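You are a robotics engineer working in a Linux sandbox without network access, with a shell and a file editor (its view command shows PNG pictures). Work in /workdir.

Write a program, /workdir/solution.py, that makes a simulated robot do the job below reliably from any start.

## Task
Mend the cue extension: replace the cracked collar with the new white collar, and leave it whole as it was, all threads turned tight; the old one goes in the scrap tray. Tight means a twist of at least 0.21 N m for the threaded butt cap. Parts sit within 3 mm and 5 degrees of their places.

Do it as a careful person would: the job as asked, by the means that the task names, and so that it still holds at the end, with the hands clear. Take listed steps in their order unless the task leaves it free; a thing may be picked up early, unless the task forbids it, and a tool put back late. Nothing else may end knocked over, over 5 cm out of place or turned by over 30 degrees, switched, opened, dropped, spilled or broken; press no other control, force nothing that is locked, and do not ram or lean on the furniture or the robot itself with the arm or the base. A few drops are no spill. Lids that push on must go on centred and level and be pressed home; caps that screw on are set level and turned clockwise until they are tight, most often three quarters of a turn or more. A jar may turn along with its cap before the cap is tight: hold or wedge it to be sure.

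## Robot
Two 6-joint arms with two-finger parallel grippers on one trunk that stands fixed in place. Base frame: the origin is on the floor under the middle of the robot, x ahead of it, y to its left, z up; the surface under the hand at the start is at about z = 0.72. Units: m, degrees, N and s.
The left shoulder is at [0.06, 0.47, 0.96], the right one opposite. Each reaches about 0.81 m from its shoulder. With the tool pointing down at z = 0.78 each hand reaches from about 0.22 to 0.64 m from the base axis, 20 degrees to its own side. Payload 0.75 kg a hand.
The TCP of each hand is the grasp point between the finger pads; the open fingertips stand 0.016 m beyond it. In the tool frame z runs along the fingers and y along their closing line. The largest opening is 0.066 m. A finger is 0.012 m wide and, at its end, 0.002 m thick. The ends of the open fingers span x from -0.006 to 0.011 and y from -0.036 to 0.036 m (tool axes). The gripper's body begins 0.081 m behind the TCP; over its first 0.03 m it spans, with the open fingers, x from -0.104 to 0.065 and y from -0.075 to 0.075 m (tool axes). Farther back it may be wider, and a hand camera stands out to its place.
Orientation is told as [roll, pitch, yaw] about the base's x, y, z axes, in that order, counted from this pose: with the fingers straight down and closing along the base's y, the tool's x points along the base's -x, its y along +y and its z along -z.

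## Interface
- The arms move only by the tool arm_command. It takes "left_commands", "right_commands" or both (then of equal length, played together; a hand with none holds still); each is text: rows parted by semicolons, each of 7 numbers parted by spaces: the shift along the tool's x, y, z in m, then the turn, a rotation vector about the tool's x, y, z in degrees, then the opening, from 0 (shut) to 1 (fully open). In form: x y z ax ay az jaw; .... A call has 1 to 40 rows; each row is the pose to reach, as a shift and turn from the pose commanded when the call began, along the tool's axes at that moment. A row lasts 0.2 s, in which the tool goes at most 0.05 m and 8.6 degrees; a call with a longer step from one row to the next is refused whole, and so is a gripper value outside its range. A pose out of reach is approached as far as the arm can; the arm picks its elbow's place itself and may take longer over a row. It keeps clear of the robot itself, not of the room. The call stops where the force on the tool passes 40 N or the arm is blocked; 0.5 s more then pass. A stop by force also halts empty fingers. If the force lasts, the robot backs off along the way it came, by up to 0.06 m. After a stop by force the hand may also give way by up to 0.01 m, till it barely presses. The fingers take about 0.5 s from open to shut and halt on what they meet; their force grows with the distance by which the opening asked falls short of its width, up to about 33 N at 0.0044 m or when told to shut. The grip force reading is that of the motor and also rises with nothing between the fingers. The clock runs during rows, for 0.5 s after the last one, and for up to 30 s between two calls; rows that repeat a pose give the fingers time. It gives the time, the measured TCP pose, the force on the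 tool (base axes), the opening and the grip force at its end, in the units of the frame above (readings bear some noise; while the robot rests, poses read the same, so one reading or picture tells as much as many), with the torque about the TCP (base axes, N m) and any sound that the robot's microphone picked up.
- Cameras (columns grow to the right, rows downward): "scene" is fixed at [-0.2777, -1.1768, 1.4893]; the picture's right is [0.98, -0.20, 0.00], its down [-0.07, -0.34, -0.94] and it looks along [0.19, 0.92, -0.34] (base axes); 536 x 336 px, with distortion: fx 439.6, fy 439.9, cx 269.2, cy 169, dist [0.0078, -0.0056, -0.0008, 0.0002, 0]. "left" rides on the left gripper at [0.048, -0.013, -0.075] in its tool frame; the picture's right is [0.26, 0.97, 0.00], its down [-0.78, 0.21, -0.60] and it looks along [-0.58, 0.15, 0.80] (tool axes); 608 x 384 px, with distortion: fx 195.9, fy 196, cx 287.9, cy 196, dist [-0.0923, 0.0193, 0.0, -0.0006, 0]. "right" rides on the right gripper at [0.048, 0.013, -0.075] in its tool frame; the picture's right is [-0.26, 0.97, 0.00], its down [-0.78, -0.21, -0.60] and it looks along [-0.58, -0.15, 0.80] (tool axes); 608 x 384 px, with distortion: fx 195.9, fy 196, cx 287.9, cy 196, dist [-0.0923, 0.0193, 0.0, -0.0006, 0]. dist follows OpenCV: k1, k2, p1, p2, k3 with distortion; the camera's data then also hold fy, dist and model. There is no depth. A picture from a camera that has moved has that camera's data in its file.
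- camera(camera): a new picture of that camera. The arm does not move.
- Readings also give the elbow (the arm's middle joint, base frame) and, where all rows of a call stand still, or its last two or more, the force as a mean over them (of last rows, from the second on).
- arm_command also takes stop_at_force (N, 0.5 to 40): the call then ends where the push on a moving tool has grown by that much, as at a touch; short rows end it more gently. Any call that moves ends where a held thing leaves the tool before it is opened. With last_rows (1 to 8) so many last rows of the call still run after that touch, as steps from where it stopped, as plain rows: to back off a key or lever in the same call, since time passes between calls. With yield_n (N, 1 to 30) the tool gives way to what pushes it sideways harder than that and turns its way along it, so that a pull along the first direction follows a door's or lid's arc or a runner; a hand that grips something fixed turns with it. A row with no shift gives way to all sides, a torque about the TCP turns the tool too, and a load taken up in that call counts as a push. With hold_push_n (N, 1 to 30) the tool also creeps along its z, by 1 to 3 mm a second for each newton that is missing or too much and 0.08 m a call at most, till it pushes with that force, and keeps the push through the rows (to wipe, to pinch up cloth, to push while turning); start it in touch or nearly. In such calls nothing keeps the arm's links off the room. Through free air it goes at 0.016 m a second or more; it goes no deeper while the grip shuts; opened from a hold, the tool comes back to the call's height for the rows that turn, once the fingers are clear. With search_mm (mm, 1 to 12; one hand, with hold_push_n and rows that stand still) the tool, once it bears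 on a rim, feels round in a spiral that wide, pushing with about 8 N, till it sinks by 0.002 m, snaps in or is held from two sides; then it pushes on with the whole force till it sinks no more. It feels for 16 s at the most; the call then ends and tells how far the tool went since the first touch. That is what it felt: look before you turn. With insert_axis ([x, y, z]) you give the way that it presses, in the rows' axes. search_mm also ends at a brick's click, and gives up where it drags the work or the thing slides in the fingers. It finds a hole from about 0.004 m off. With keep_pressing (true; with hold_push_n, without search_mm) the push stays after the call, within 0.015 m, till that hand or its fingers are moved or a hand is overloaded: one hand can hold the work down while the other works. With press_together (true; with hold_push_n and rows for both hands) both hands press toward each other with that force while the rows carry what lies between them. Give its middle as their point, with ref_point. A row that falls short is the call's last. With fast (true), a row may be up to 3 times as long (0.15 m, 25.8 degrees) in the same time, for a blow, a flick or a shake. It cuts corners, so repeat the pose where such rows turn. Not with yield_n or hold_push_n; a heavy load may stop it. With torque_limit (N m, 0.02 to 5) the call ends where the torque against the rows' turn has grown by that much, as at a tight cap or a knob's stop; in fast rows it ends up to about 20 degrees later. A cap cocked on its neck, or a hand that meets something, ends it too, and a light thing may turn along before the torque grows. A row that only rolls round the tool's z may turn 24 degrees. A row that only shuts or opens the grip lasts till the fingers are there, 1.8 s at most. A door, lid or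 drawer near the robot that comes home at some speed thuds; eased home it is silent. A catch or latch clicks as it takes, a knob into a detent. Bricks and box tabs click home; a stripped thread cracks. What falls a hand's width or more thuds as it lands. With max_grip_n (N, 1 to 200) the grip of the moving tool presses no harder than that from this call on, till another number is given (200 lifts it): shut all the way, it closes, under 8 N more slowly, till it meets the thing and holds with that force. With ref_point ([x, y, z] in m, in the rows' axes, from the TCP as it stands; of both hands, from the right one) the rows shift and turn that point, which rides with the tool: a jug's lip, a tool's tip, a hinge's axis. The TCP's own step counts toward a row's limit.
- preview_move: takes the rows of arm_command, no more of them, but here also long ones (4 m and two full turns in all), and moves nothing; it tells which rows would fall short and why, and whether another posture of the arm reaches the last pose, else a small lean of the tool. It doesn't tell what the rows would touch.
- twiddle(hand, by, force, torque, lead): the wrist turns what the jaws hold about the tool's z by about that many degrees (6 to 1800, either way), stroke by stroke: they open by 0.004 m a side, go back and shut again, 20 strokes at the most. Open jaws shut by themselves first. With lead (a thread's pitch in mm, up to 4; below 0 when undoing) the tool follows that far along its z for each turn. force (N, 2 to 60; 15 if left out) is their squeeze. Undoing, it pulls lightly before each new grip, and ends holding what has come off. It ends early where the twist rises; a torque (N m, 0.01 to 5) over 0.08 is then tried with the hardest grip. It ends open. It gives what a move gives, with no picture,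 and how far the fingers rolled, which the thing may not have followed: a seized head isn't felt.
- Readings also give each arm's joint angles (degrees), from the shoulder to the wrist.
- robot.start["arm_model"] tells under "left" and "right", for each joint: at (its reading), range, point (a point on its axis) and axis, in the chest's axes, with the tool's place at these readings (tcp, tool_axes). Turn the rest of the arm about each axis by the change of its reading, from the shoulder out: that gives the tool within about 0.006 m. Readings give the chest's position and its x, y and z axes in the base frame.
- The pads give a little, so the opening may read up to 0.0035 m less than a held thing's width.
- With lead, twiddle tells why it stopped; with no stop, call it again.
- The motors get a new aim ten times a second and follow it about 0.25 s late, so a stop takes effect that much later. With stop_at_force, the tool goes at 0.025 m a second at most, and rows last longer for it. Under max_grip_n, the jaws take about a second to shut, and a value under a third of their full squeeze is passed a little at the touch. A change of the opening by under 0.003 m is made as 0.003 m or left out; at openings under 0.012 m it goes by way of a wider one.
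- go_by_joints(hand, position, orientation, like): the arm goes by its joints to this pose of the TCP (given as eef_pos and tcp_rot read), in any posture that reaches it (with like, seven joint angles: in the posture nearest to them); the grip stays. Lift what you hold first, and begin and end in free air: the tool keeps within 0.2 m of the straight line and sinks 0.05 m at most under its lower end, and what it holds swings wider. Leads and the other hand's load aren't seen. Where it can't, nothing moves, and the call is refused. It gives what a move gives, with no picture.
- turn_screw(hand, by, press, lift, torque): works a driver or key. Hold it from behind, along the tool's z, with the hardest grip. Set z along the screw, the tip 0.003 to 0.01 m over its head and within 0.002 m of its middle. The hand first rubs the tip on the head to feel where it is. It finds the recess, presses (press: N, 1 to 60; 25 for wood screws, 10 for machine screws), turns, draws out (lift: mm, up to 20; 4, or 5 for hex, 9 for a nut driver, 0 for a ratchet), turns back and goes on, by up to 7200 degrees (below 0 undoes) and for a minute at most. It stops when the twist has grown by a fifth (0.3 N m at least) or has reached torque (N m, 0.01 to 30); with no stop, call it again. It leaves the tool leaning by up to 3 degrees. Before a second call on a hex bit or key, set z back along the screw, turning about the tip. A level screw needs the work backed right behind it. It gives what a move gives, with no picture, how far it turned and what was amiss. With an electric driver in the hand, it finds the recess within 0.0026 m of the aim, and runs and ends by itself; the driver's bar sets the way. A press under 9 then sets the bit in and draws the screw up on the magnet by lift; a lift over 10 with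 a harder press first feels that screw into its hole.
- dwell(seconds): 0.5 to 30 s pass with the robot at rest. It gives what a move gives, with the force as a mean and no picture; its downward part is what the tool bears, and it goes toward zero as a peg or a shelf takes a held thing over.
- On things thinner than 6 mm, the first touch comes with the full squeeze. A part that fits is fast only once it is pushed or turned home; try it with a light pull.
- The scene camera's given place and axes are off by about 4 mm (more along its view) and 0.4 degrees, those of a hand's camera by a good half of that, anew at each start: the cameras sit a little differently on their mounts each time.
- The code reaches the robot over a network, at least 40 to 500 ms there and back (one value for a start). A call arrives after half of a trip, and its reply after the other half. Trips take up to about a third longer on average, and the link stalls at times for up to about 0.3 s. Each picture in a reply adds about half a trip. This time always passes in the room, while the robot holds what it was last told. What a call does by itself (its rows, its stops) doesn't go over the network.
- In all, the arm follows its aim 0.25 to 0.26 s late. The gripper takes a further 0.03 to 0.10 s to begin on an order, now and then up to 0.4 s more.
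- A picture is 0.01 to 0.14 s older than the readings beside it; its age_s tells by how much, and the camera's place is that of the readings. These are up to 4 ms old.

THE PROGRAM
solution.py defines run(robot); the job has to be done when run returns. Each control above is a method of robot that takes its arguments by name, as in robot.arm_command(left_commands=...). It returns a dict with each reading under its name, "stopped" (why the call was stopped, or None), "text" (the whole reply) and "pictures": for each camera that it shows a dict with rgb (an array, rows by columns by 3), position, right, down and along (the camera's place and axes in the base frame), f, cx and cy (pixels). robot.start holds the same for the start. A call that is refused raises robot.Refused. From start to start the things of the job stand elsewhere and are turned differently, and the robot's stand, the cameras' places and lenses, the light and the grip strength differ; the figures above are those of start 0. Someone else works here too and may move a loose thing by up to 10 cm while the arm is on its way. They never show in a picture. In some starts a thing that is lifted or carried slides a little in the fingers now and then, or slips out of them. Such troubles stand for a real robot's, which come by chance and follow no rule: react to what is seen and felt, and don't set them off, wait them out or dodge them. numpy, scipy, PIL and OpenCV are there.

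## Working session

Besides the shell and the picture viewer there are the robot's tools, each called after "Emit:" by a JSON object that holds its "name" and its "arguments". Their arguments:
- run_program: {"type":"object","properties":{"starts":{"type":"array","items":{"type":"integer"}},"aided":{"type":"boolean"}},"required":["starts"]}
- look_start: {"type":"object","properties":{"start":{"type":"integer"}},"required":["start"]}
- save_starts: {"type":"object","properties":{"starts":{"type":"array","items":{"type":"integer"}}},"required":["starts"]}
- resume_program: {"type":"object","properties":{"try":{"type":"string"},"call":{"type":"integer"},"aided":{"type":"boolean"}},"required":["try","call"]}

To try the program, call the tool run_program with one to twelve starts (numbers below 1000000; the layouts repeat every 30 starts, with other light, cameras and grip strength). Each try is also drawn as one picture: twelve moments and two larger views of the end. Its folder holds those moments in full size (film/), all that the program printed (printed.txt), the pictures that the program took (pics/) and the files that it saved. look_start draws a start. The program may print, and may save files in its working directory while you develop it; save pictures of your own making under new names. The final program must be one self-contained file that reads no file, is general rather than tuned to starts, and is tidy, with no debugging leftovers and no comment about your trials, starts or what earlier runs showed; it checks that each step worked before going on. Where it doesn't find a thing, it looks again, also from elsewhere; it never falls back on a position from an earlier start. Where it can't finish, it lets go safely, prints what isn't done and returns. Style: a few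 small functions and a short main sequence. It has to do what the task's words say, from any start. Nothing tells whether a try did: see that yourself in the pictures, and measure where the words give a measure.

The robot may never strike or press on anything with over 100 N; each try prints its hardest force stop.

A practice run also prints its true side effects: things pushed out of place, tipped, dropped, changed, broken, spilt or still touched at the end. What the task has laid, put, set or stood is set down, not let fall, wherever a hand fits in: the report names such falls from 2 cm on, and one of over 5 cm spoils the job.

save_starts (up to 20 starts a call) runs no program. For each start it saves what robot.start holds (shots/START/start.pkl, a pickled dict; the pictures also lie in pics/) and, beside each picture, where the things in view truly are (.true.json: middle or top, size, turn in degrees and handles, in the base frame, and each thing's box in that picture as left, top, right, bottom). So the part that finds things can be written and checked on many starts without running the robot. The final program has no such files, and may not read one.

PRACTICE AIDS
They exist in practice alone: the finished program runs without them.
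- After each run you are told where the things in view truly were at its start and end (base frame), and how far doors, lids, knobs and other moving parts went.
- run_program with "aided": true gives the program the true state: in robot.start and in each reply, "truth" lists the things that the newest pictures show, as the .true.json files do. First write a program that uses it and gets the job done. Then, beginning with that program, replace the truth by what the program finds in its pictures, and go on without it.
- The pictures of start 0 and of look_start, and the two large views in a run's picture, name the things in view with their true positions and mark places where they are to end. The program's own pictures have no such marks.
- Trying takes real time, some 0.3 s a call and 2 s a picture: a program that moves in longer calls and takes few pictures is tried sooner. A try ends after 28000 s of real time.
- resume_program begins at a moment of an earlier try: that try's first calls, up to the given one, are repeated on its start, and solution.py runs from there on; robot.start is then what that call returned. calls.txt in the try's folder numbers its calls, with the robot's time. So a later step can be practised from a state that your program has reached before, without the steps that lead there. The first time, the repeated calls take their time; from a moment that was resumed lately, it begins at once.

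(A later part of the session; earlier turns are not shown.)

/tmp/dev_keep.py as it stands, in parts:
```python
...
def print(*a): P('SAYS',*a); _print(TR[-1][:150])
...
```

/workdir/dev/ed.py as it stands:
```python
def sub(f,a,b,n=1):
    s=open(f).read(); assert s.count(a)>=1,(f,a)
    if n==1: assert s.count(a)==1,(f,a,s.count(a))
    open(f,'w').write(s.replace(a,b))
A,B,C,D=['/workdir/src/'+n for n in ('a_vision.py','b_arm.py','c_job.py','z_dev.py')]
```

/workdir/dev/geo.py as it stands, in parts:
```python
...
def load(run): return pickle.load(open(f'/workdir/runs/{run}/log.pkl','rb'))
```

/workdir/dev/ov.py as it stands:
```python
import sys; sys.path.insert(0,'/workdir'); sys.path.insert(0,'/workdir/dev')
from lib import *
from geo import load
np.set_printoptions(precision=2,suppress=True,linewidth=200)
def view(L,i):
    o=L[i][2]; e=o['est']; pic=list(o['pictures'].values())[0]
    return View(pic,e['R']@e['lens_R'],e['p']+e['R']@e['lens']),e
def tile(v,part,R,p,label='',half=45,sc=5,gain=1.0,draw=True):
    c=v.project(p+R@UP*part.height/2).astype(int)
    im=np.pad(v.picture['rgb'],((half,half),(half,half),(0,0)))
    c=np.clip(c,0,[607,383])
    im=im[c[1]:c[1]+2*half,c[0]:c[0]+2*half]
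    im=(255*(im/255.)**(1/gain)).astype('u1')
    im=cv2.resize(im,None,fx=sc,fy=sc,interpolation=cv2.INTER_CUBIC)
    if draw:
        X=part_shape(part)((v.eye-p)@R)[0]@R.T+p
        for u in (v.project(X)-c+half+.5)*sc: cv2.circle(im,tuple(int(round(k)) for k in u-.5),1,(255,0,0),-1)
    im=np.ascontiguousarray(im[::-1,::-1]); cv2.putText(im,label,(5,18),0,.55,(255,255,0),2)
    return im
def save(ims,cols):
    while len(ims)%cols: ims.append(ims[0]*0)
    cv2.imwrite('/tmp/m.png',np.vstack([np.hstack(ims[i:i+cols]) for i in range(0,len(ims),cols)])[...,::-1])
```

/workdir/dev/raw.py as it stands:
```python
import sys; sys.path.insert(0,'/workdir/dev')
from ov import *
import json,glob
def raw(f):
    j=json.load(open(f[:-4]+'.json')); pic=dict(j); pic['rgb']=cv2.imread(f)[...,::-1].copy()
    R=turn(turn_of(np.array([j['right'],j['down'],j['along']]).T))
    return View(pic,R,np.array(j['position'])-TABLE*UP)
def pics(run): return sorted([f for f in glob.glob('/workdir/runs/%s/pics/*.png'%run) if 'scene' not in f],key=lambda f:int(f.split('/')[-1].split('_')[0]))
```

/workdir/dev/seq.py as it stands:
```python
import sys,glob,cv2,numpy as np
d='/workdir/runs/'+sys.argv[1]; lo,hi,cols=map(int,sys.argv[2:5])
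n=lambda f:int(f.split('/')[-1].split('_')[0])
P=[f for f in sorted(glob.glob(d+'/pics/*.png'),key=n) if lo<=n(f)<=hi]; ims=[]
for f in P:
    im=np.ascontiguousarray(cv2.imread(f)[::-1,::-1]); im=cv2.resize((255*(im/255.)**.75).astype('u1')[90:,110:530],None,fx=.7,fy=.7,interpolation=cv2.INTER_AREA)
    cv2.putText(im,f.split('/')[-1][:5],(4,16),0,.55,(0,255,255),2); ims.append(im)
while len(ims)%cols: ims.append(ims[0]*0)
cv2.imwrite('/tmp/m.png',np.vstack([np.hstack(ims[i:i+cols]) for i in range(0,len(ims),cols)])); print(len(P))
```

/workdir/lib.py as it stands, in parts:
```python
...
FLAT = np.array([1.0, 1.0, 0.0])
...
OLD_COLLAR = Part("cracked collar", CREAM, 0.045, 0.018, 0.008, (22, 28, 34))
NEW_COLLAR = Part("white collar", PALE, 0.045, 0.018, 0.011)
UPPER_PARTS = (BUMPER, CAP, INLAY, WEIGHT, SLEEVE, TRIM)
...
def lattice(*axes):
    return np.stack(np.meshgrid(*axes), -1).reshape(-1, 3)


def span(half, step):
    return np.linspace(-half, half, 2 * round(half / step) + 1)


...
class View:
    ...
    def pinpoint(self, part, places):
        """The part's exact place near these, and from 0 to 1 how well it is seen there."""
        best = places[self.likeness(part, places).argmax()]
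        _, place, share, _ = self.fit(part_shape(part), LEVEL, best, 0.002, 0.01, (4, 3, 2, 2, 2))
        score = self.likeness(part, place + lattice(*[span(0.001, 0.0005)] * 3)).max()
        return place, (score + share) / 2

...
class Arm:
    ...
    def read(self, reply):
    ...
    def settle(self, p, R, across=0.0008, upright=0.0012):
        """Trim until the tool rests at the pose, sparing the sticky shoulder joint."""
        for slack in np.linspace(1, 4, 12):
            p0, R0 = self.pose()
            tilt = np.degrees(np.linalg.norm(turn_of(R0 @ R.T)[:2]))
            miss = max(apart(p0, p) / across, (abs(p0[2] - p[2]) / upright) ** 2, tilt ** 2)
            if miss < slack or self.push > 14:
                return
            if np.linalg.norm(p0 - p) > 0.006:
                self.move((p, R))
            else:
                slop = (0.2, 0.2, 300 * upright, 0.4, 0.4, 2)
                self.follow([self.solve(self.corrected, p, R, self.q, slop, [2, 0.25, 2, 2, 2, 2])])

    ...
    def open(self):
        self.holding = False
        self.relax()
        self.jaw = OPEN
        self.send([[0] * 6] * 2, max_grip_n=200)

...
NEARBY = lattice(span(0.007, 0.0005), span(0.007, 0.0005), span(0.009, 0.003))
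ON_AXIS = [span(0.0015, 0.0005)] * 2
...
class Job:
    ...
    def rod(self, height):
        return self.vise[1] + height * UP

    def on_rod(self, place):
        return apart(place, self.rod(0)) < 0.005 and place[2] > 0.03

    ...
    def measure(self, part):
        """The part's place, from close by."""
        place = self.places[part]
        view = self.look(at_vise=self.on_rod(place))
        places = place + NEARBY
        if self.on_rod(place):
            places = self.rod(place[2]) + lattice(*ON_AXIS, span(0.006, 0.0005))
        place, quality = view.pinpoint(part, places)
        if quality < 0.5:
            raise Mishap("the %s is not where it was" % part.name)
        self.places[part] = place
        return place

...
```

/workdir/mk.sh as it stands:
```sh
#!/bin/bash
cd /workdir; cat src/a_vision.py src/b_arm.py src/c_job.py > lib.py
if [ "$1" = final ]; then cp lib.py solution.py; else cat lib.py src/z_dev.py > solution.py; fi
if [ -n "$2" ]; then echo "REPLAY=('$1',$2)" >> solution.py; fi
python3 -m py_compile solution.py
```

View /tmp/m.png

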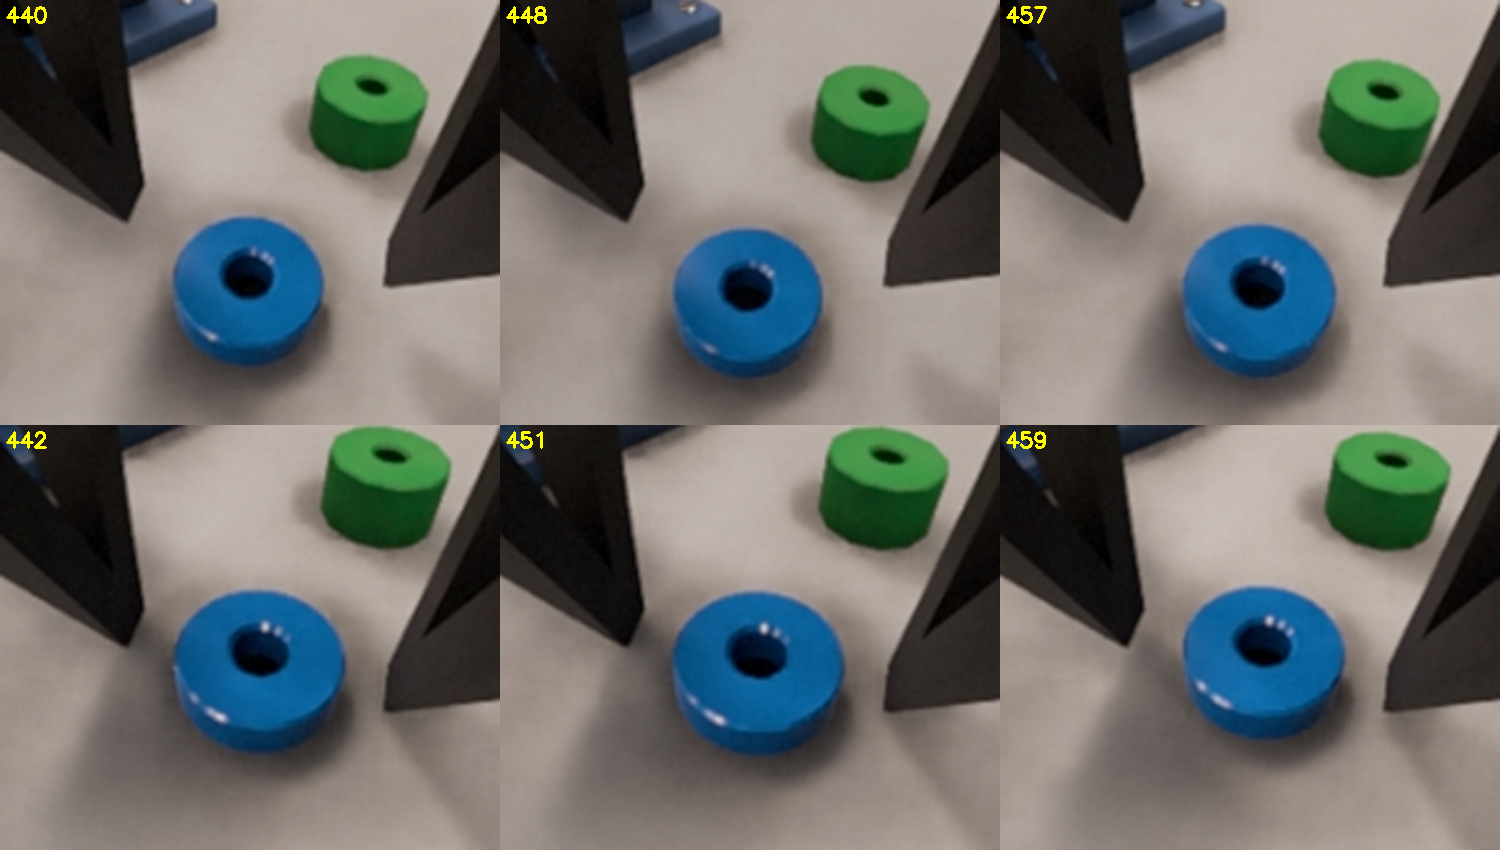

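```bash
cd /workdir; python3 - <<'E'
import sys; sys.path.insert(0,'dev')
from ed import *
sub(C,"""        places = place + NEARBY
        if self.on_rod(place):
            places = self.rod(place[2]) + lattice(*ON_AXIS, span(0.006, 0.0005))
""","""        if self.on_rod(place):
            places = self.rod(place[2]) + lattice(*ON_AXIS, span(0.006, 0.0005))
        else:
            places = view.pinpoint(part, place + NEARBY)[0] + NEARBY
""")
sub(B,"if miss < slack or self.push > 14:","if miss < slack or self.push > 14 and p[2] < p0[2]:")
E
./mk.sh final; cat > /tmp/mb.py <<'E'
import sys; sys.path.insert(0,'/workdir/dev')
from ov import *
import glob,re,pickle
from multiprocessing import Pool
cv2.setNumThreads(1)
ALL={p.name:p for p in (*UPPER_PARTS,OLD_COLLAR,NEW_COLLAR)}
def one(d):
    rng=np.random.default_rng(len(d)+int(d.split('start')[1])); L=pickle.load(open(d+'/log.pkl','rb')); T=open(d+'/trace.txt').read().split('\n'); out=[]; part=None
    for a,b in zip(T,T[1:]):
        if re.search('PUT_ON|TAKE_OFF|SCRAP',a): part=ALL[a.split(None,2)[2]]
        if ' measure ' in a and ' measure ' in b:
            pa,pb=[np.array(x.split('[')[1].split(']')[0].split(),float)/1e3 for x in (a,b)]
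            if pa[2]>.02: continue
            v,e=view(L,int(a.split()[0][1:]))
            for dz in (0,-.012,.012,-.016):
                seed=pb+np.r_[rng.uniform(-.005,.005,2),dz]
                p1,q1=v.pinpoint(part,seed+NEARBY); p2,q2=v.pinpoint(part,p1+NEARBY)
                out.append((dz,np.linalg.norm(p1-pb),np.linalg.norm(p2-pb),q1,q2,part.name))
    return out
with Pool(2) as p: R=sum(p.map(one,sorted(glob.glob('/workdir/runs/01[678]*')),1),[])
for dz in (0,-.012,.012,-.016):
    r=np.array([x[1:5] for x in R if x[0]==dz]); print(dz,len(r),'once >3.5mm',(r[:,0]>.0035).sum(),'twice',(r[:,1]>.0035).sum(),'worst',r[:,:2].max(0)*1e3,'minq',r[:,2:].min(0))
print([(x[0],x[5],round(x[2]*1e3),round(x[4],2)) for x in R if x[2]>.0035])
E
time OMP_NUM_THREADS=1 python3 /tmp/mb.py | sed 's/np.float64//g'
```

```text
0 222 once >3.5mm 0 twice 1 worst [ 3.24 11.1 ] minq [0.77 0.73]
-0.012 222 once >3.5mm 2 twice 0 worst [5.   3.17] minq [0.64 0.78]
0.012 222 once >3.5mm 0 twice 0 worst [3.28 3.18] minq [0.77 0.75]
-0.016 222 once >3.5mm 36 twice 1 worst [13.88 11.11] minq [0.47 0.78]
[(0, 'blue ring', 11, (0.78)), (-0.016, 'blue ring', 11, (0.78))]
real	0m42.644s
user	1m17.735s
sys	0m2.803s
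```

```bash
cd /workdir; sed -i 's/p2,q2=v.pinpoint(part,p1+NEARBY)/p2,q2=v.pinpoint(part,p1+NEARBY); (p2,q2)=(p2,q2) if q2>q1 else (p1,q1)/; s/for dz in (0,-.012,.012,-.016)/for dz in (0,-.005,-.012,.012,-.016)/g' /tmp/mb.py; cat >> /tmp/mb.py <<'E'
Z={}
for d in sorted(glob.glob('/workdir/runs/01[678]*')):
    for l in open(d+'/trace.txt'):
        w=l.split()
        if len(w)>2 and w[1] in('measure','spot') and 'None' not in l:
            p=np.array(l.split('[')[1].split(']')[0].split(),float)
            if p[2]<25: Z.setdefault(w[1],[]).append(p[2])
for k in Z: print(k,len(Z[k]),np.percentile(Z[k],[0,1,10,50,90,99,100]))
E
OMP_NUM_THREADS=1 python3 /tmp/mb.py | sed 's/np.float64//g'
```

```text
0 222 once >3.5mm 0 twice 0 worst [3.23 3.22] minq [0.79 0.79]
-0.005 222 once >3.5mm 1 twice 1 worst [ 9.97 10.43] minq [0.67 0.68]
-0.012 222 once >3.5mm 2 twice 0 worst [5.51 3.17] minq [0.65 0.79]
0.012 222 once >3.5mm 0 twice 0 worst [3.29 3.  ] minq [0.77 0.79]
-0.016 222 once >3.5mm 35 twice 0 worst [12.01  3.18] minq [0.65 0.78]
[(-0.005, 'blue ring', 10, (0.68))]
spot 521 [-11.24 -10.79  -7.59  -1.74   2.49   8.91  11.2 ]
measure 444 [-3.31 -3.08 -1.93 -0.77  0.8   1.99  2.76]
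```

```bash
cd /workdir; python3 - <<'E'
s=open('/tmp/mb.py').read()
s=s[:s.index('Z={}')]
s=s.replace("seed=pb+np.r_[rng.uniform(-.005,.005,2),dz]","seed=pb*FLAT+np.r_[rng.uniform(-.006,.006,2),dz]")
s=s.replace("p2,q2=v.pinpoint(part,p1+NEARBY); (p2,q2)=(p2,q2) if q2>q1 else (p1,q1)","p2,q2=v.pinpoint(part,seed+lattice(*[span(0.008,0.0005)]*2,span(0.006,0.002)))")
s=s.replace("(0,-.005,-.012,.012,-.016)","(0,.001,-.001,.003,-.003,.006,-.006)")
open('/tmp/mb.py','w').write(s)
E
OMP_NUM_THREADS=1 python3 /tmp/mb.py | sed 's/np.float64//g; s/once/wide/; s/twice/narrow/'
```

```text
0 222 wide >3.5mm 0 narrow 0 worst [3.24 3.24] minq [0.74 0.76]
0.001 222 wide >3.5mm 0 narrow 0 worst [3.22 3.22] minq [0.79 0.79]
-0.001 222 wide >3.5mm 0 narrow 0 worst [3.27 3.17] minq [0.77 0.75]
0.003 222 wide >3.5mm 0 narrow 0 worst [3.33 3.21] minq [0.79 0.78]
-0.003 222 wide >3.5mm 0 narrow 1 worst [3.24 3.7 ] minq [0.78 0.75]
0.006 222 wide >3.5mm 0 narrow 0 worst [3.23 3.23] minq [0.78 0.78]
-0.006 222 wide >3.5mm 0 narrow 0 worst [3.24 3.24] minq [0.74 0.73]
[(-0.003, 'cracked collar', 4, (0.75))]
```

```bash
cd /workdir; python3 - <<'E'
import sys; sys.path.insert(0,'dev')
from ed import *
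sub(C,"            places = view.pinpoint(part, place + NEARBY)[0] + NEARBY\n","            places = place * FLAT + NEARBY  # a height judged from afar is rough\n")
E
./mk.sh final; cp solution.py /tmp/final_023.py; md5sum solution.py; diff /tmp/final_020.py solution.py
```

```text
20dcd2c6b42c3c9f7699c9baac9ae2cf  solution.py
580c580
<             if miss < slack or self.push > 14:
---
>             if miss < slack or self.push > 14 and p[2] < p0[2]:
852d851
<         places = place + NEARBY
854a854,855
>         else:
>             places = place * FLAT + NEARBY  # a height judged from afar is rough
```

Emit:
{"name": "run_program", "arguments": {"starts": [4007,4038,4069,4101,4132,4164,4196,4228,4259,4283,4291,4325]}}

```text
start 4007: the program ran to its end; ended at 1013 s after 578 calls; force stops 1, the hardest at 59 N; side effects: none; picture: runs/023_start4007/film.png
truly, at the start (base frame, m): white collar middle [0.484, 0.25, 0.729], turned 42.0 degrees; red wooden sleeve middle [0.465, 0.11, 0.807], turned -90.0 degrees; brass balance weight middle [0.465, 0.11, 0.828], turned -90.0 degrees; threaded butt cap middle [0.465, 0.11, 0.855], turned -90.0 degrees; push-on bumper middle [0.465, 0.11, 0.876], turned -90.0 degrees; cracked collar middle [0.465, 0.11, 0.774], turned -90.0 degrees; scrap tray top [0.505, -0.05, 0.724], turned -90.0 degrees; orange scrap tray middle [0.505, -0.05, 0.732], turned -90.0 degrees; red tape gun middle [0.414, 0.515, 0.749], turned 0.0 degrees
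truly, at the end (base frame, m): white collar middle [0.465, 0.11, 0.774], turned 24.0 degrees; red wooden sleeve middle [0.465, 0.11, 0.807], turned -80.0 degrees; brass balance weight middle [0.465, 0.11, 0.828], turned -90.0 degrees; blue inlay ring middle [0.465, 0.11, 0.84], turned -89.0 degrees; threaded butt cap middle [0.465, 0.11, 0.855], turned -121.0 degrees; push-on bumper middle [0.465, 0.11, 0.876], turned -85.0 degrees; cracked collar middle [0.511, -0.048, 0.733], turned -177.0 degrees; scrap tray top [0.505, -0.05, 0.724], turned -90.0 degrees; red tape gun middle [0.414, 0.515, 0.749], turned 0.0 degrees
truly, parts that move: brown carton right top flap turns from 90 (shut) to 0 (open) degrees: -0 at the start, -0 to -0 on the way, -0 at the end; brown carton right bottom flap turns from 90 (shut) to 0 (open) degrees: -0 at the start, -0 to -0 on the way, -0 at the end
Trying again: stopped in row 8 (left hand): the force on the tool passed its limit at 59 N (the readings are from after the stop); the commanded pose is now the measured one
Trying again: the part is no longer in the fingers
The cue extension is mended.

start 4038: the program ran to its end; ended at 863 s after 554 calls; force stops 0; side effects: none; picture: runs/023_start4038/film.png
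truly, at the start (base frame, m): white collar middle [0.329, 0.15, 0.729], turned -63.0 degrees; silver trim ring middle [0.415, 0.06, 0.788], turned -90.0 degrees; red wooden sleeve middle [0.415, 0.06, 0.807], turned -90.0 degrees; brass balance weight middle [0.415, 0.06, 0.828], turned -90.0 degrees; blue inlay ring middle [0.415, 0.06, 0.84], turned -90.0 degrees; threaded butt cap middle [0.415, 0.06, 0.855], turned -90.0 degrees; push-on bumper middle [0.415, 0.06, 0.876], turned -90.0 degrees; cracked collar middle [0.415, 0.06, 0.774], turned -90.0 degrees; scrap tray top [0.455, -0.1, 0.724], turned -90.0 degrees; orange scrap tray middle [0.455, -0.1, 0.732], turned -90.0 degrees
truly, at the end (base frame, m): threaded butt cap middle [0.415, 0.06, 0.855], turned -134.0 degrees; push-on bumper middle [0.415, 0.06, 0.876], turned -93.0 degrees; cracked collar middle [0.458, -0.098, 0.733], turned -130.0 degrees; scrap tray top [0.455, -0.1, 0.724], turned -90.0 degrees; red tape gun middle [0.364, 0.465, 0.749], turned 0.0 degrees; orange scrap tray middle [0.455, -0.1, 0.732], turned -90.0 degrees
truly, parts that move: brown carton back wall turns from 90 (shut) to 0 (open) degrees: 178 at the start, 178 to 178 on the way, 178 at the end; brown carton back top flap turns from 90 (shut) to 0 (open) degrees: 0 at the start, 0 to 0 on the way, 0 at the end; brown carton right wall turns from 90 (shut) to 0 (open) degrees: 2 at the start, 2 to 2 on the way, 2 at the end; brown carton right top flap turns from 90 (shut) to 0 (open) degrees: -0 at the start, -0 to -0 on the way, -0 at the end; brown carton back bottom flap turns from 90 (shut) to 0 (open) degrees: 0 at the start, 0 to 0 on the way, 0 at the end
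The cue extension is mended.

start 4069: the program ran to its end; ended at 826 s after 555 calls; force stops 0; side effects: none; picture: runs/023_start4069/film.png
truly, at the start (base frame, m): white collar middle [0.322, -0.057, 0.729], turned 0.0 degrees; silver trim ring middle [0.415, 0.06, 0.788], turned -90.0 degrees; red wooden sleeve middle [0.415, 0.06, 0.807], turned -90.0 degrees; brass balance weight middle [0.415, 0.06, 0.828], turned -90.0 degrees; blue inlay ring middle [0.415, 0.06, 0.84], turned -90.0 degrees; threaded butt cap middle [0.415, 0.06, 0.855], turned -90.0 degrees; push-on bumper middle [0.415, 0.06, 0.876], turned -90.0 degrees; cracked collar middle [0.415, 0.06, 0.774], turned -90.0 degrees; scrap tray top [0.455, -0.1, 0.724], turned -90.0 degrees; orange scrap tray middle [0.455, -0.1, 0.732], turned -90.0 degrees
truly, at the end (base frame, m): red wooden sleeve middle [0.415, 0.06, 0.807], turned -86.0 degrees; threaded butt cap middle [0.415, 0.06, 0.855], turned -139.0 degrees; push-on bumper middle [0.415, 0.06, 0.876], turned -95.0 degrees; cracked collar middle [0.46, -0.099, 0.733], turned -132.0 degrees; scrap tray top [0.455, -0.1, 0.724], turned -90.0 degrees; red tape gun middle [0.364, 0.465, 0.749], turned 0.0 degrees; orange scrap tray middle [0.455, -0.1, 0.732], turned -90.0 degrees
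truly, parts that move: brown carton right top flap turns from 90 (shut) to 0 (open) degrees: -0 at the start, -0 to -0 on the way, -0 at the end; brown carton back wall turns from 90 (shut) to 0 (open) degrees: 178 at the start, 178 to 178 on the way, 178 at the end; brown carton back top flap turns from 90 (shut) to 0 (open) degrees: 0 at the start, 0 to 0 on the way, 0 at the end; brown carton back bottom flap turns from 90 (shut) to 0 (open) degrees: 0 at the start, 0 to 0 on the way, 0 at the end
The cue extension is mended.

start 4101: the program ran to its end; ended at 931 s after 523 calls; force stops 0; side effects: none; picture: runs/023_start4101/film.png
truly, at the start (base frame, m): white collar middle [0.518, 0.182, 0.729], turned 22.0 degrees; silver trim ring middle [0.465, 0.11, 0.788], turned -90.0 degrees; red wooden sleeve middle [0.465, 0.11, 0.807], turned -90.0 degrees; threaded butt cap middle [0.465, 0.11, 0.855], turned -90.0 degrees; push-on bumper middle [0.465, 0.11, 0.876], turned -90.0 degrees; cracked collar middle [0.465, 0.11, 0.774], turned -90.0 degrees; scrap tray top [0.505, -0.05, 0.724], turned -90.0 degrees; orange scrap tray middle [0.505, -0.05, 0.732], turned -90.0 degrees
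truly, at the end (base frame, m): red wooden sleeve middle [0.465, 0.109, 0.807], turned -80.0 degrees; threaded butt cap middle [0.465, 0.11, 0.855], turned -127.0 degrees; push-on bumper middle [0.465, 0.11, 0.876], turned -89.0 degrees; cracked collar middle [0.507, -0.055, 0.733], turned -84.0 degrees; scrap tray top [0.505, -0.051, 0.724], turned -90.0 degrees; red tape gun middle [0.414, 0.515, 0.749], turned 0.0 degrees
truly, parts that move: brown carton right top flap turns from 90 (shut) to 0 (open) degrees: -0 at the start, -0 to -0 on the way, -0 at the end
Trying again: the part is no longer in the fingers
The cue extension is mended.

start 4132: the program ran to its end; ended at 873 s after 543 calls; force stops 0; side effects: none; picture: runs/023_start4132/film.png
truly, at the start (base frame, m): white collar middle [0.489, 0.185, 0.729], turned 105.0 degrees; silver trim ring middle [0.415, 0.06, 0.788], turned -90.0 degrees; red wooden sleeve middle [0.415, 0.06, 0.807], turned -90.0 degrees; brass balance weight middle [0.415, 0.06, 0.828], turned -90.0 degrees; cracked collar middle [0.415, 0.06, 0.774], turned -90.0 degrees; scrap tray top [0.455, -0.1, 0.724], turned -90.0 degrees; orange scrap tray middle [0.455, -0.1, 0.732], turned -90.0 degrees
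truly, at the end (base frame, m): threaded butt cap middle [0.415, 0.06, 0.855], turned -127.0 degrees; push-on bumper middle [0.415, 0.06, 0.876], turned -83.0 degrees; cracked collar middle [0.465, -0.095, 0.733], turned -128.0 degrees; scrap tray top [0.455, -0.1, 0.724], turned -90.0 degrees; red tape gun middle [0.364, 0.465, 0.749], turned 0.0 degrees
truly, parts that move: brown carton right top flap turns from 90 (shut) to 0 (open) degrees: -0 at the start, -0 to -0 on the way, -0 at the end; brown carton back wall turns from 90 (shut) to 0 (open) degrees: 178 at the start, 178 to 178 on the way, 178 at the end; brown carton back top flap turns from 90 (shut) to 0 (open) degrees: 0 at the start, 0 to 0 on the way, 0 at the end; brown carton back bottom flap turns from 90 (shut) to 0 (open) degrees: 0 at the start, 0 to 0 on the way, 0 at the end; brown carton right bottom flap turns from 90 (shut) to 0 (open) degrees: -0 at the start, -0 to -0 on the way, -0 at the end
The cue extension is mended.

start 4164: the program ran to its end; ended at 750 s after 543 calls; force stops 0; side effects: none; picture: runs/023_start4164/film.png
truly, at the start (base frame, m): white collar middle [0.308, -0.026, 0.729], turned 104.0 degrees; silver trim ring middle [0.415, 0.06, 0.788], turned -90.0 degrees; red wooden sleeve middle [0.415, 0.06, 0.807], turned -90.0 degrees; brass balance weight middle [0.415, 0.06, 0.828], turned -90.0 degrees; blue inlay ring middle [0.415, 0.06, 0.84], turned -90.0 degrees; threaded butt cap middle [0.415, 0.06, 0.855], turned -90.0 degrees; push-on bumper middle [0.415, 0.06, 0.876], turned -90.0 degrees; cracked collar middle [0.415, 0.06, 0.774], turned -90.0 degrees; scrap tray top [0.455, -0.1, 0.724], turned -90.0 degrees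; red tape gun middle [0.364, 0.465, 0.749], turned 0.0 degrees; orange scrap tray middle [0.455, -0.1, 0.732], turned -90.0 degrees; cue extension leaflet middle [0.718, 0.177, 0.853], turned -94.0 degrees
truly, at the end (base frame, m): red wooden sleeve middle [0.415, 0.06, 0.807], turned -85.0 degrees; threaded butt cap middle [0.415, 0.06, 0.855], turned -139.0 degrees; push-on bumper middle [0.415, 0.06, 0.876], turned -90.0 degrees; cracked collar middle [0.463, -0.097, 0.733], turned -119.0 degrees; scrap tray top [0.455, -0.1, 0.724], turned -90.0 degrees; red tape gun middle [0.364, 0.465, 0.749], turned 0.0 degrees
truly, parts that move: brown carton right top flap turns from 90 (shut) to 0 (open) degrees: -0 at the start, -0 to -0 on the way, -0 at the end; brown carton back wall turns from 90 (shut) to 0 (open) degrees: 178 at the start, 178 to 178 on the way, 178 at the end; brown carton back top flap turns from 90 (shut) to 0 (open) degrees: 0 at the start, 0 to 0 on the way, 0 at the end
The cue extension is mended.

start 4196: the program ran to its end; ended at 894 s after 566 calls; force stops 0; side effects: none; picture: runs/023_start4196/film.png
truly, at the start (base frame, m): white collar middle [0.372, 0.143, 0.729], turned 125.0 degrees; silver trim ring middle [0.415, 0.06, 0.788], turned -90.0 degrees; red wooden sleeve middle [0.415, 0.06, 0.807], turned -90.0 degrees; brass balance weight middle [0.415, 0.06, 0.828], turned -90.0 degrees; blue inlay ring middle [0.415, 0.06, 0.84], turned -90.0 degrees; threaded butt cap middle [0.415, 0.06, 0.855], turned -90.0 degrees; push-on bumper middle [0.415, 0.06, 0.876], turned -90.0 degrees; cracked collar middle [0.415, 0.06, 0.774], turned -90.0 degrees; scrap tray top [0.455, -0.1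, 0.724], turned -90.0 degrees; orange scrap tray middle [0.455, -0.1, 0.732], turned -90.0 degrees
truly, at the end (base frame, m): white collar middle [0.415, 0.06, 0.774], turned 169.0 degrees; red wooden sleeve middle [0.415, 0.059, 0.807], turned -88.0 degrees; brass balance weight middle [0.415, 0.06, 0.828], turned -85.0 degrees; threaded butt cap middle [0.415, 0.06, 0.855], turned -133.0 degrees; push-on bumper middle [0.415, 0.06, 0.876], turned -94.0 degrees; cracked collar middle [0.463, -0.097, 0.733], turned -96.0 degrees; scrap tray top [0.455, -0.1, 0.724], turned -90.0 degrees; red tape gun middle [0.364, 0.465, 0.749], turned 0.0 degrees
truly, parts that move: brown carton right wall turns from 90 (shut) to 0 (open) degrees: 2 at the start, 2 to 2 on the way, 2 at the end; brown carton right top flap turns from 90 (shut) to 0 (open) degrees: -0 at the start, -0 to -0 on the way, -0 at the end; brown carton right bottom flap turns from 90 (shut) to 0 (open) degrees: -0 at the start, -0 to -0 on the way, -0 at the end; brown carton back wall turns from 90 (shut) to 0 (open) degrees: 178 at the start, 178 to 178 on the way, 178 at the end; brown carton back top flap turns from 90 (shut) to 0 (open) degrees: 0 at the start, 0 to 0 on the way, 0 at the end
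Trying again: the part is no longer in the fingers
The cue extension is mended.

start 4228: the program ran to its end; ended at 897 s after 548 calls; force stops 0; side effects: none; picture: runs/023_start4228/film.png
truly, at the start (base frame, m): white collar middle [0.352, 0.011, 0.729], turned 89.0 degrees; silver trim ring middle [0.415, 0.06, 0.788], turned -90.0 degrees; red wooden sleeve middle [0.415, 0.06, 0.807], turned -90.0 degrees; brass balance weight middle [0.415, 0.06, 0.828], turned -90.0 degrees; blue inlay ring middle [0.415, 0.06, 0.84], turned -90.0 degrees; threaded butt cap middle [0.415, 0.06, 0.855], turned -90.0 degrees; push-on bumper middle [0.415, 0.06, 0.876], turned -90.0 degrees; cracked collar middle [0.415, 0.06, 0.774], turned -90.0 degrees; scrap tray top [0.455, -0.1, 0.724], turned -90.0 degrees; orange scrap tray middle [0.455, -0.1, 0.732], turned -90.0 degrees
truly, at the end (base frame, m): red wooden sleeve middle [0.415, 0.06, 0.807], turned -88.0 degrees; brass balance weight middle [0.415, 0.06, 0.828], turned -84.0 degrees; blue inlay ring middle [0.415, 0.06, 0.84], turned -89.0 degrees; threaded butt cap middle [0.415, 0.06, 0.855], turned -139.0 degrees; push-on bumper middle [0.415, 0.06, 0.876], turned -90.0 degrees; cracked collar middle [0.462, -0.094, 0.733], turned -119.0 degrees; scrap tray top [0.455, -0.1, 0.724], turned -90.0 degrees; red tape gun middle [0.364, 0.465, 0.749], turned 0.0 degrees; orange scrap tray middle [0.455, -0.1, 0.732], turned -90.0 degrees
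truly, parts that move: brown carton right top flap turns from 90 (shut) to 0 (open) degrees: -0 at the start, -0 to -0 on the way, -0 at the end; brown carton back wall turns from 90 (shut) to 0 (open) degrees: 178 at the start, 178 to 178 on the way, 178 at the end; brown carton back top flap turns from 90 (shut) to 0 (open) degrees: 0 at the start, 0 to 0 on the way, 0 at the end; brown carton right bottom flap turns from 90 (shut) to 0 (open) degrees: -0 at the start, -0 to -0 on the way, -0 at the end
The cue extension is mended.

start 4259: the program ran to its end; ended at 917 s after 565 calls; force stops 0; side effects: none; picture: runs/023_start4259/film.png
truly, at the start (base frame, m): white collar middle [0.52, -0.217, 0.729], turned 74.0 degrees; silver trim ring middle [0.477, -0.18, 0.788], turned -135.0 degrees; red wooden sleeve middle [0.477, -0.18, 0.807], turned -135.0 degrees; brass balance weight middle [0.477, -0.18, 0.828], turned -135.0 degrees; blue inlay ring middle [0.477, -0.18, 0.84], turned -135.0 degrees; threaded butt cap middle [0.477, -0.18, 0.855], turned -135.0 degrees; push-on bumper middle [0.477, -0.18, 0.876], turned -135.0 degrees; cracked collar middle [0.477, -0.18, 0.774], turned -135.0 degrees; scrap tray top [0.416, -0.098, 0.724], turned -144.0 degrees; orange scrap tray middle [0.416, -0.098, 0.732], turned -144.0 degrees
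truly, at the end (base frame, m): white collar middle [0.477, -0.18, 0.774], turned -38.0 degrees; silver trim ring middle [0.477, -0.18, 0.788], turned -145.0 degrees; red wooden sleeve middle [0.478, -0.18, 0.807], turned -146.0 degrees; brass balance weight middle [0.477, -0.18, 0.828], turned -119.0 degrees; blue inlay ring middle [0.477, -0.181, 0.84], turned -143.0 degrees; threaded butt cap middle [0.477, -0.18, 0.855], turned 134.0 degrees; push-on bumper middle [0.477, -0.18, 0.876], turned -142.0 degrees; cracked collar middle [0.42, -0.092, 0.733], turned -110.0 degrees; scrap tray top [0.416, -0.098, 0.724], turned -144.0 degrees; orange scrap tray middle [0.416, -0.098, 0.732], turned -144.0 degrees
Trying again: the part is no longer in the fingers
Trying again: the vise is not in view
Trying again: the bumper is not where it was
The cue extension is mended.

start 4283: the program ran to its end; ended at 949 s after 579 calls; force stops 1, the hardest at 40 N; side effects: none; picture: runs/023_start4283/film.png
truly, at the start (base frame, m): white collar middle [0.49, 0.212, 0.729], turned 5.0 degrees; red wooden sleeve middle [0.515, 0.11, 0.807], turned -90.0 degrees; threaded butt cap middle [0.515, 0.11, 0.855], turned -90.0 degrees; push-on bumper middle [0.515, 0.11, 0.876], turned -90.0 degrees; cracked collar middle [0.515, 0.11, 0.774], turned -90.0 degrees; scrap tray top [0.555, -0.05, 0.724], turned -90.0 degrees; orange scrap tray middle [0.555, -0.05, 0.732], turned -90.0 degrees
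truly, at the end (base frame, m): white collar middle [0.515, 0.11, 0.774], turned 12.0 degrees; silver trim ring middle [0.515, 0.11, 0.788], turned -109.0 degrees; red wooden sleeve middle [0.515, 0.11, 0.807], turned -87.0 degrees; brass balance weight middle [0.515, 0.11, 0.828], turned -90.0 degrees; blue inlay ring middle [0.515, 0.109, 0.84], turned -90.0 degrees; threaded butt cap middle [0.515, 0.11, 0.855], turned -109.0 degrees; push-on bumper middle [0.515, 0.11, 0.876], turned -79.0 degrees; cracked collar middle [0.561, -0.044, 0.733], turned -115.0 degrees; scrap tray top [0.555, -0.05, 0.724], turned -90.0 degrees; red tape gun middle [0.464, 0.515, 0.749], turned 0.0 degrees
truly, parts that move: brown carton right top flap turns from 90 (shut) to 0 (open) degrees: -0 at the start, -0 to -0 on the way, -0 at the end
Trying again: stopped in row 3 (left hand): the force on the tool passed its limit at 40 N (the readings are from after the stop); the commanded pose is now the measured one
The cue extension is mended.

start 4291: the program ran to its end; ended at 792 s after 553 calls; force stops 0; side effects: none; picture: runs/023_start4291/film.png
truly, at the start (base frame, m): white collar middle [0.312, -0.135, 0.729], turned 48.0 degrees; silver trim ring middle [0.415, -0.04, 0.788], turned -90.0 degrees; red wooden sleeve middle [0.415, -0.04, 0.807], turned -90.0 degrees; brass balance weight middle [0.415, -0.04, 0.828], turned -90.0 degrees; blue inlay ring middle [0.415, -0.04, 0.84], turned -90.0 degrees; threaded butt cap middle [0.415, -0.04, 0.855], turned -90.0 degrees; push-on bumper middle [0.415, -0.04, 0.876], turned -90.0 degrees; cracked collar middle [0.415, -0.04, 0.774], turned -90.0 degrees; scrap tray top [0.334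, 0.114, 0.724], turned -108.0 degrees; orange scrap tray middle [0.334, 0.114, 0.732], turned -108.0 degrees; red tape gun middle [0.364, 0.365, 0.749], turned 0.0 degrees
truly, at the end (base frame, m): white collar middle [0.415, -0.04, 0.774], turned 47.0 degrees; silver trim ring middle [0.415, -0.041, 0.788], turned -94.0 degrees; red wooden sleeve middle [0.415, -0.04, 0.807], turned -76.0 degrees; brass balance weight middle [0.415, -0.04, 0.828], turned -93.0 degrees; blue inlay ring middle [0.415, -0.04, 0.84], turned -78.0 degrees; threaded butt cap middle [0.415, -0.04, 0.855], turned -138.0 degrees; push-on bumper middle [0.415, -0.04, 0.876], turned -90.0 degrees; cracked collar middle [0.34, 0.122, 0.733], turned -79.0 degrees; red tape gun middle [0.364, 0.365, 0.749], turned 0.0 degrees; orange scrap tray middle [0.334, 0.114, 0.732], turned -108.0 degrees; brown carton back bottom flap middle [0.316, 0.59, 0.731], turned to 0.0 degrees (shut 90.0, open 0.0); brown carton back wall middle [0.405, 0.59, 0.731], turned to 178.0 degrees (shut 90.0, open 0.0)
truly, parts that move: brown carton right bottom flap turns from 90 (shut) to 0 (open) degrees: -0 at the start, -0 to -0 on the way, -0 at the end; brown carton back bottom flap turns from 90 (shut) to 0 (open) degrees: 0 at the start, 0 to 0 on the way, 0 at the end; brown carton right wall turns from 90 (shut) to 0 (open) degrees: 2 at the start, 2 to 2 on the way, 2 at the end; brown carton back wall turns from 90 (shut) to 0 (open) degrees: 178 at the start, 178 to 178 on the way, 178 at the end; brown carton right top flap turns from 90 (shut) to 0 (open) degrees: -0 at the start, -0 to -0 on the way, -0 at the end; brown carton back top flap turns from 90 (shut) to 0 (open) degrees: 0 at the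 start, 0 to 0 on the way, 0 at the end; brown carton front bottom flap turns from 90 (shut) to 0 (open) degrees: 0 at the start, 0 to 0 on the way, 0 at the end
Trying again: the red sleeve is not where it was
The cue extension is mended.

start 4325: the program ran to its end; ended at 850 s after 533 calls; force stops 0; side effects: none; picture: runs/023_start4325/film.png
truly, at the start (base frame, m): white collar middle [0.409, 0.183, 0.729], turned -56.0 degrees; silver trim ring middle [0.415, 0.06, 0.788], turned -90.0 degrees; red wooden sleeve middle [0.415, 0.06, 0.807], turned -90.0 degrees; brass balance weight middle [0.415, 0.06, 0.828], turned -90.0 degrees; blue inlay ring middle [0.415, 0.06, 0.84], turned -90.0 degrees; threaded butt cap middle [0.415, 0.06, 0.855], turned -90.0 degrees; push-on bumper middle [0.415, 0.06, 0.876], turned -90.0 degrees; cracked collar middle [0.415, 0.06, 0.774], turned -90.0 degrees; scrap tray top [0.455, -0.1, 0.724], turned -90.0 degrees; orange scrap tray middle [0.455, -0.1, 0.732], turned -90.0 degrees; red tape gun middle [0.364, 0.465, 0.749], turned 0.0 degrees
truly, at the end (base frame, m): threaded butt cap middle [0.415, 0.06, 0.855], turned -133.0 degrees; push-on bumper middle [0.415, 0.06, 0.876], turned -89.0 degrees; cracked collar middle [0.462, -0.096, 0.733], turned -154.0 degrees; scrap tray top [0.455, -0.1, 0.724], turned -90.0 degrees; red tape gun middle [0.364, 0.465, 0.749], turned 0.0 degrees; orange scrap tray middle [0.455, -0.1, 0.732], turned -90.0 degrees
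truly, parts that move: brown carton back wall turns from 90 (shut) to 0 (open) degrees: 178 at the start, 178 to 178 on the way, 178 at the end; brown carton back top flap turns from 90 (shut) to 0 (open) degrees: 0 at the start, 0 to 0 on the way, 0 at the end; brown carton right top flap turns from 90 (shut) to 0 (open) degrees: -0 at the start, -0 to -0 on the way, -0 at the end
The cue extension is mended.
```

```bash
cd /workdir; python3 dev/ends2.py 023 4007 4038 4069 4101 4132 4164 4196 4228 4259 4283 4291 4325; cat > dev/path.py <<'E'
import sys,glob,json,numpy as np
r=sys.argv[1]; C=[l.split() for l in open('/workdir/runs/%s/calls.txt'%r)]
cams=[int(c[0]) for c in C if c[3]=='camera']
P=sorted(glob.glob('/workdir/runs/%s/pics/*.json'%r),key=lambda f:int(f.split('/')[-1].split('_')[0]))[3:]
lo,hi=(int(sys.argv[2]),int(sys.argv[3])) if len(sys.argv)>2 else (0,9999)
print('; '.join('%s c%d %s'%(f.split('/')[-1][:5],c,','.join('%d'%x for x in np.array(json.load(open(f))['position'])*1e3-[0,0,720])) for f,c in zip(P,cams) if lo<=c<=hi))
E
python3 dev/path.py 023_start4007
```

```text
005_l c4 371,132,355; 008_l c6 382,180,318; 009_l c7 382,180,318; 010_l c8 382,180,318; 012_l c10 418,231,297; 015_l c12 337,141,275; 017_l c14 410,137,261; 020_l c16 426,264,264; 022_l c18 409,137,259; 025_l c20 411,139,261; 028_l c23 413,137,262; 031_l c25 412,138,234; 036_l c29 413,139,257; 038_l c31 344,242,267; 052_l c42 343,241,261; 055_l c44 412,137,260; 060_l c48 514,102,222; 073_l c58 516,100,225; 084_l c67 515,101,224; 095_l c76 516,100,226; 105_l c84 516,100,229; 114_l c92 423,129,270; 117_l c94 321,109,277; 130_l c105 296,144,263; 132_l c107 412,139,258; 135_l c110 413,138,222; 137_l c112 413,138,200; 141_l c115 412,139,260; 143_l c117 319,75,263; 157_l c129 322,73,264; 159_l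 c131 413,139,262; 162_l c134 413,137,211; 164_l c136 412,139,187; 170_l c141 412,138,261; 172_l c143 289,215,267; 184_l c154 289,214,259; 187_l c156 411,137,259; 190_l c159 414,137,196; 192_l c161 413,137,170; 196_l c165 411,139,269; 199_l c167 360,303,276; 211_l c178 363,303,259; 213_l c180 412,137,261; 216_l c183 413,137,169; 218_l c185 413,138,148; 225_l c191 412,140,261; 228_l c194 412,137,168; 230_l c196 412,138,148; 238_l c203 412,139,263; 241_l c206 412,138,167; 243_l c208 413,137,148; 248_l c212 412,138,259; 250_l c214 266,57,262; 262_l c225 267,57,262; 264_l c227 413,139,262; 266_l c229 393,67,236; 269_l c232 399,146,144; 271_l c234 399,147,122; 275_l c237 399,150,249; 277_l c239 215,167,255; 289_l c250 240,116,260; 291_l c252 397,55,234; 294_r c255 340,-40,294; 295_r c256 340,-40,294; 297_r c258 275,-1,286; 300_r c260 401,-77,268; 303_r c263 249,12,265; 307_r c267 248,20,108; 309_r c269 245,17,94; 315_r c275 245,17,124; 319_r c278 456,-91,272; 320_r c279 456,-91,272; 331_r c290 423,-115,253; 334_r c292 420,-118,253; 337_l c295 423,263,253; 340_l c298 426,266,112; 342_l c300 424,264,93; 347_l c305 425,265,122; 351_l c308 413,137,268; 353_l c310 413,137,259; 362_l c319 413,138,264; 364_l c321 266,56,262; 367_l c324 267,52,112; 370_l c326 267,55,84; 375_l c331 265,56,115; 378_l c334 414,139,260; 383_l c339 412,138,249; 392_l c347 414,138,263; 394_l c349 362,301,265; 397_l c352 364,301,119; 399_l c354 362,301,96; 402_l c357 362,302,126; 405_l c360 411,139,268; 409_l c364 412,139,260; 422_l c376 412,137,263; 424_l c378 290,215,263; 427_l c381 290,210,108; 429_l c383 290,212,86; 434_l c387 289,214,118; 437_l c390 413,138,259; 440_l c393 413,138,251; 449_l c402 412,137,262; 451_l c404 320,74,263; 454_l c407 324,70,102; 456_l c409 323,71,86; 461_l c413 322,73,113; 464_l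 c416 412,138,263; 466_l c418 412,138,250; 475_l c427 413,137,264; 477_l c429 294,144,264; 480_l c432 305,129,127; 482_l c434 307,131,95; 488_l c439 306,130,128; 491_l c442 423,127,271; 494_l c445 424,127,265; 503_l c454 414,138,265; 507_l c458 498,70,220; 518_l c468 498,71,215; 530_l c479 500,70,223; 540_l c488 498,70,220; 551_l c498 499,70,219; 578_l c524 453,156,222; 581_l c527 414,140,264; 583_l c529 342,241,264; 586_l c532 342,241,118; 588_l c534 342,241,87; 591_l c537 344,240,117; 594_l c540 414,138,260; 601_l c547 412,138,252; 612_l c557 414,136,262; 614_l c559 424,128,274; 628_l c573 411,139,265; 630_l c575 396,58,236; 632_l c577 396,61,236
```

View /tmp/m.png

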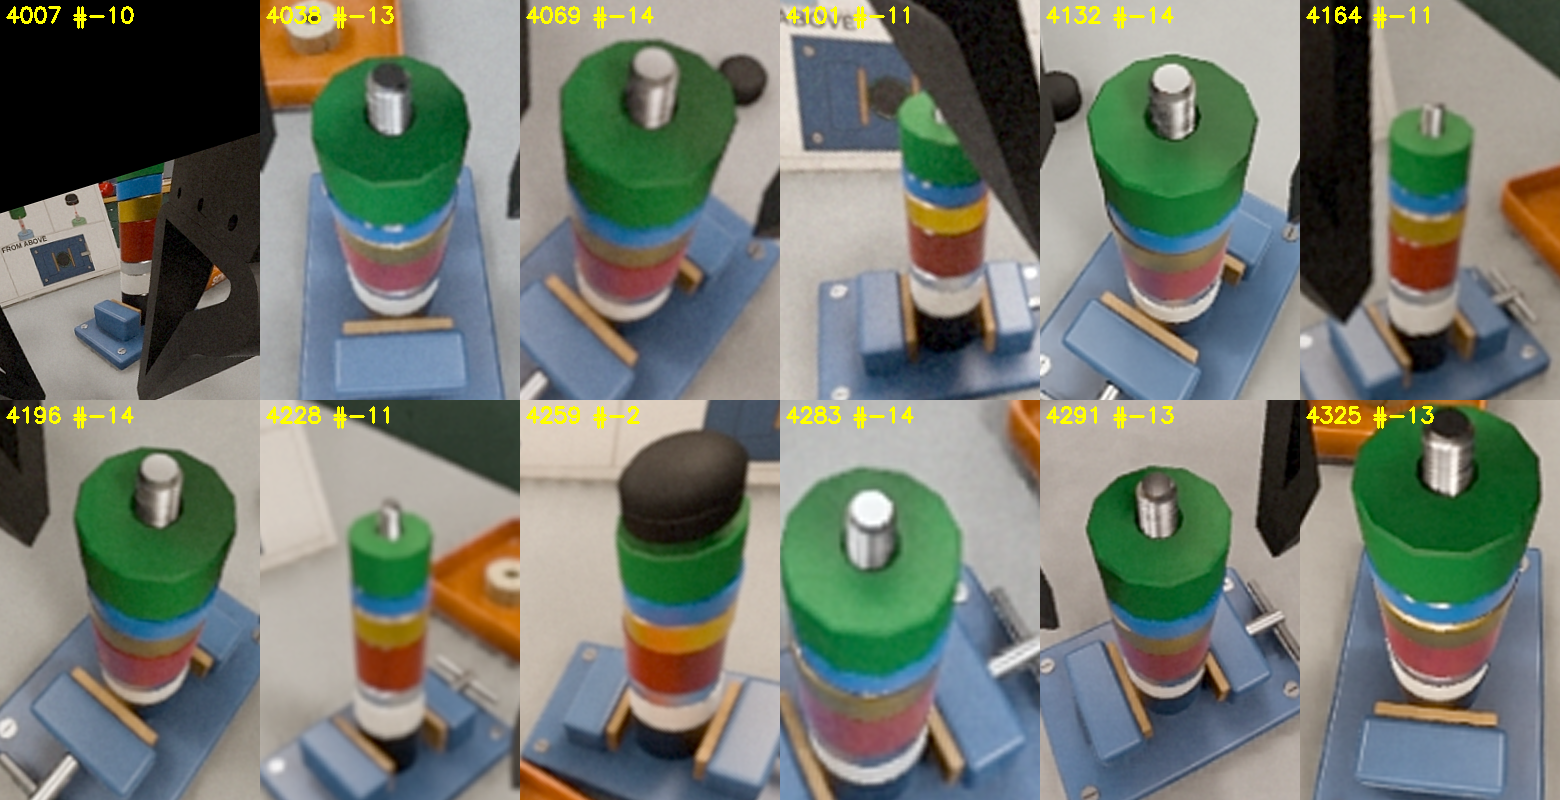

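```bash
cd /workdir; python3 dev/seq.py 023_start4007 213 250 6; sed -n 183,214p runs/023_start4007/calls.txt | awk '{printf "%s:%s%s ",$1,$2,substr($4,1,1)}'; echo; python3 dev/path.py 023_start4283 440 600;  sed -n 535,579p runs/023_start4283/calls.txt | awk '{printf "%s:%s%s ",$1,$2,substr($4,1,1)}'; cat > solution.py <<'E'
def run(robot):
    s = robot.start
    print({k: s[k] for k in s if k.startswith("left_")}, s.get("stopped"))
    robot.camera(camera="left")
E
```

```text
11
183:305.8c 184:307.7a 185:308.1c 186:309.8a 187:312.3a 188:314.2a 189:315.9a 190:317.2a 191:317.6c 192:319.1a 193:321.2a 194:321.6c 195:323.5a 196:323.9c 197:325.5a 198:326.9a 199:330.3a 200:332.4a 201:333.9a 202:335.2a 203:335.6c 204:337.1a 205:339.2a 206:339.6c 207:341.3a 208:341.7c 209:343.3a 210:345.3a 211:349.4a 212:349.8c 213:352.7a 214:353.1c 
494_l c446 463,138,262; 499_l c450 551,75,223; 510_l c461 552,76,221; 523_l c473 550,73,229; 535_l c484 552,77,222; 547_l c495 550,75,216; 561_l c509 473,135,217; 564_l c512 463,139,263; 566_l c514 341,150,263; 569_l c517 342,148,119; 572_l c519 341,151,85; 576_l c523 341,150,116; 579_l c526 465,138,263; 582_l c529 462,138,252; 592_l c539 463,137,261; 594_l c541 467,132,269; 612_l c558 462,140,263; 614_l c560 468,132,269; 626_l c572 462,139,262; 629_r c575 469,-105,230; 632_r c578 466,-104,245
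535:881.3a 536:882.7a 537:883.9a 538:885.1a 539:885.4c 540:887.2a 541:887.5c 542:889.2a 543:890.5a 544:891.7a 545:893.1a 546:894.5a 547:896.3a 548:898.0a 549:899.8a 550:901.6a 551:903.4a 552:905.2a 553:907.0a 554:908.3a 555:909.6a 556:910.9a 557:912.6a 558:912.9c 559:914.7a 560:915.0c 561:916.7a 562:917.9a 563:919.2a 564:920.4a 565:921.7a 566:923.1a 567:924.5a 568:925.7a 569:926.9a 570:928.6a 571:930.2a 572:930.5c 573:935.0a 574:939.8a 575:940.1c 576:942.2a 577:943.4a 578:943.7c 579:948.6a 
```

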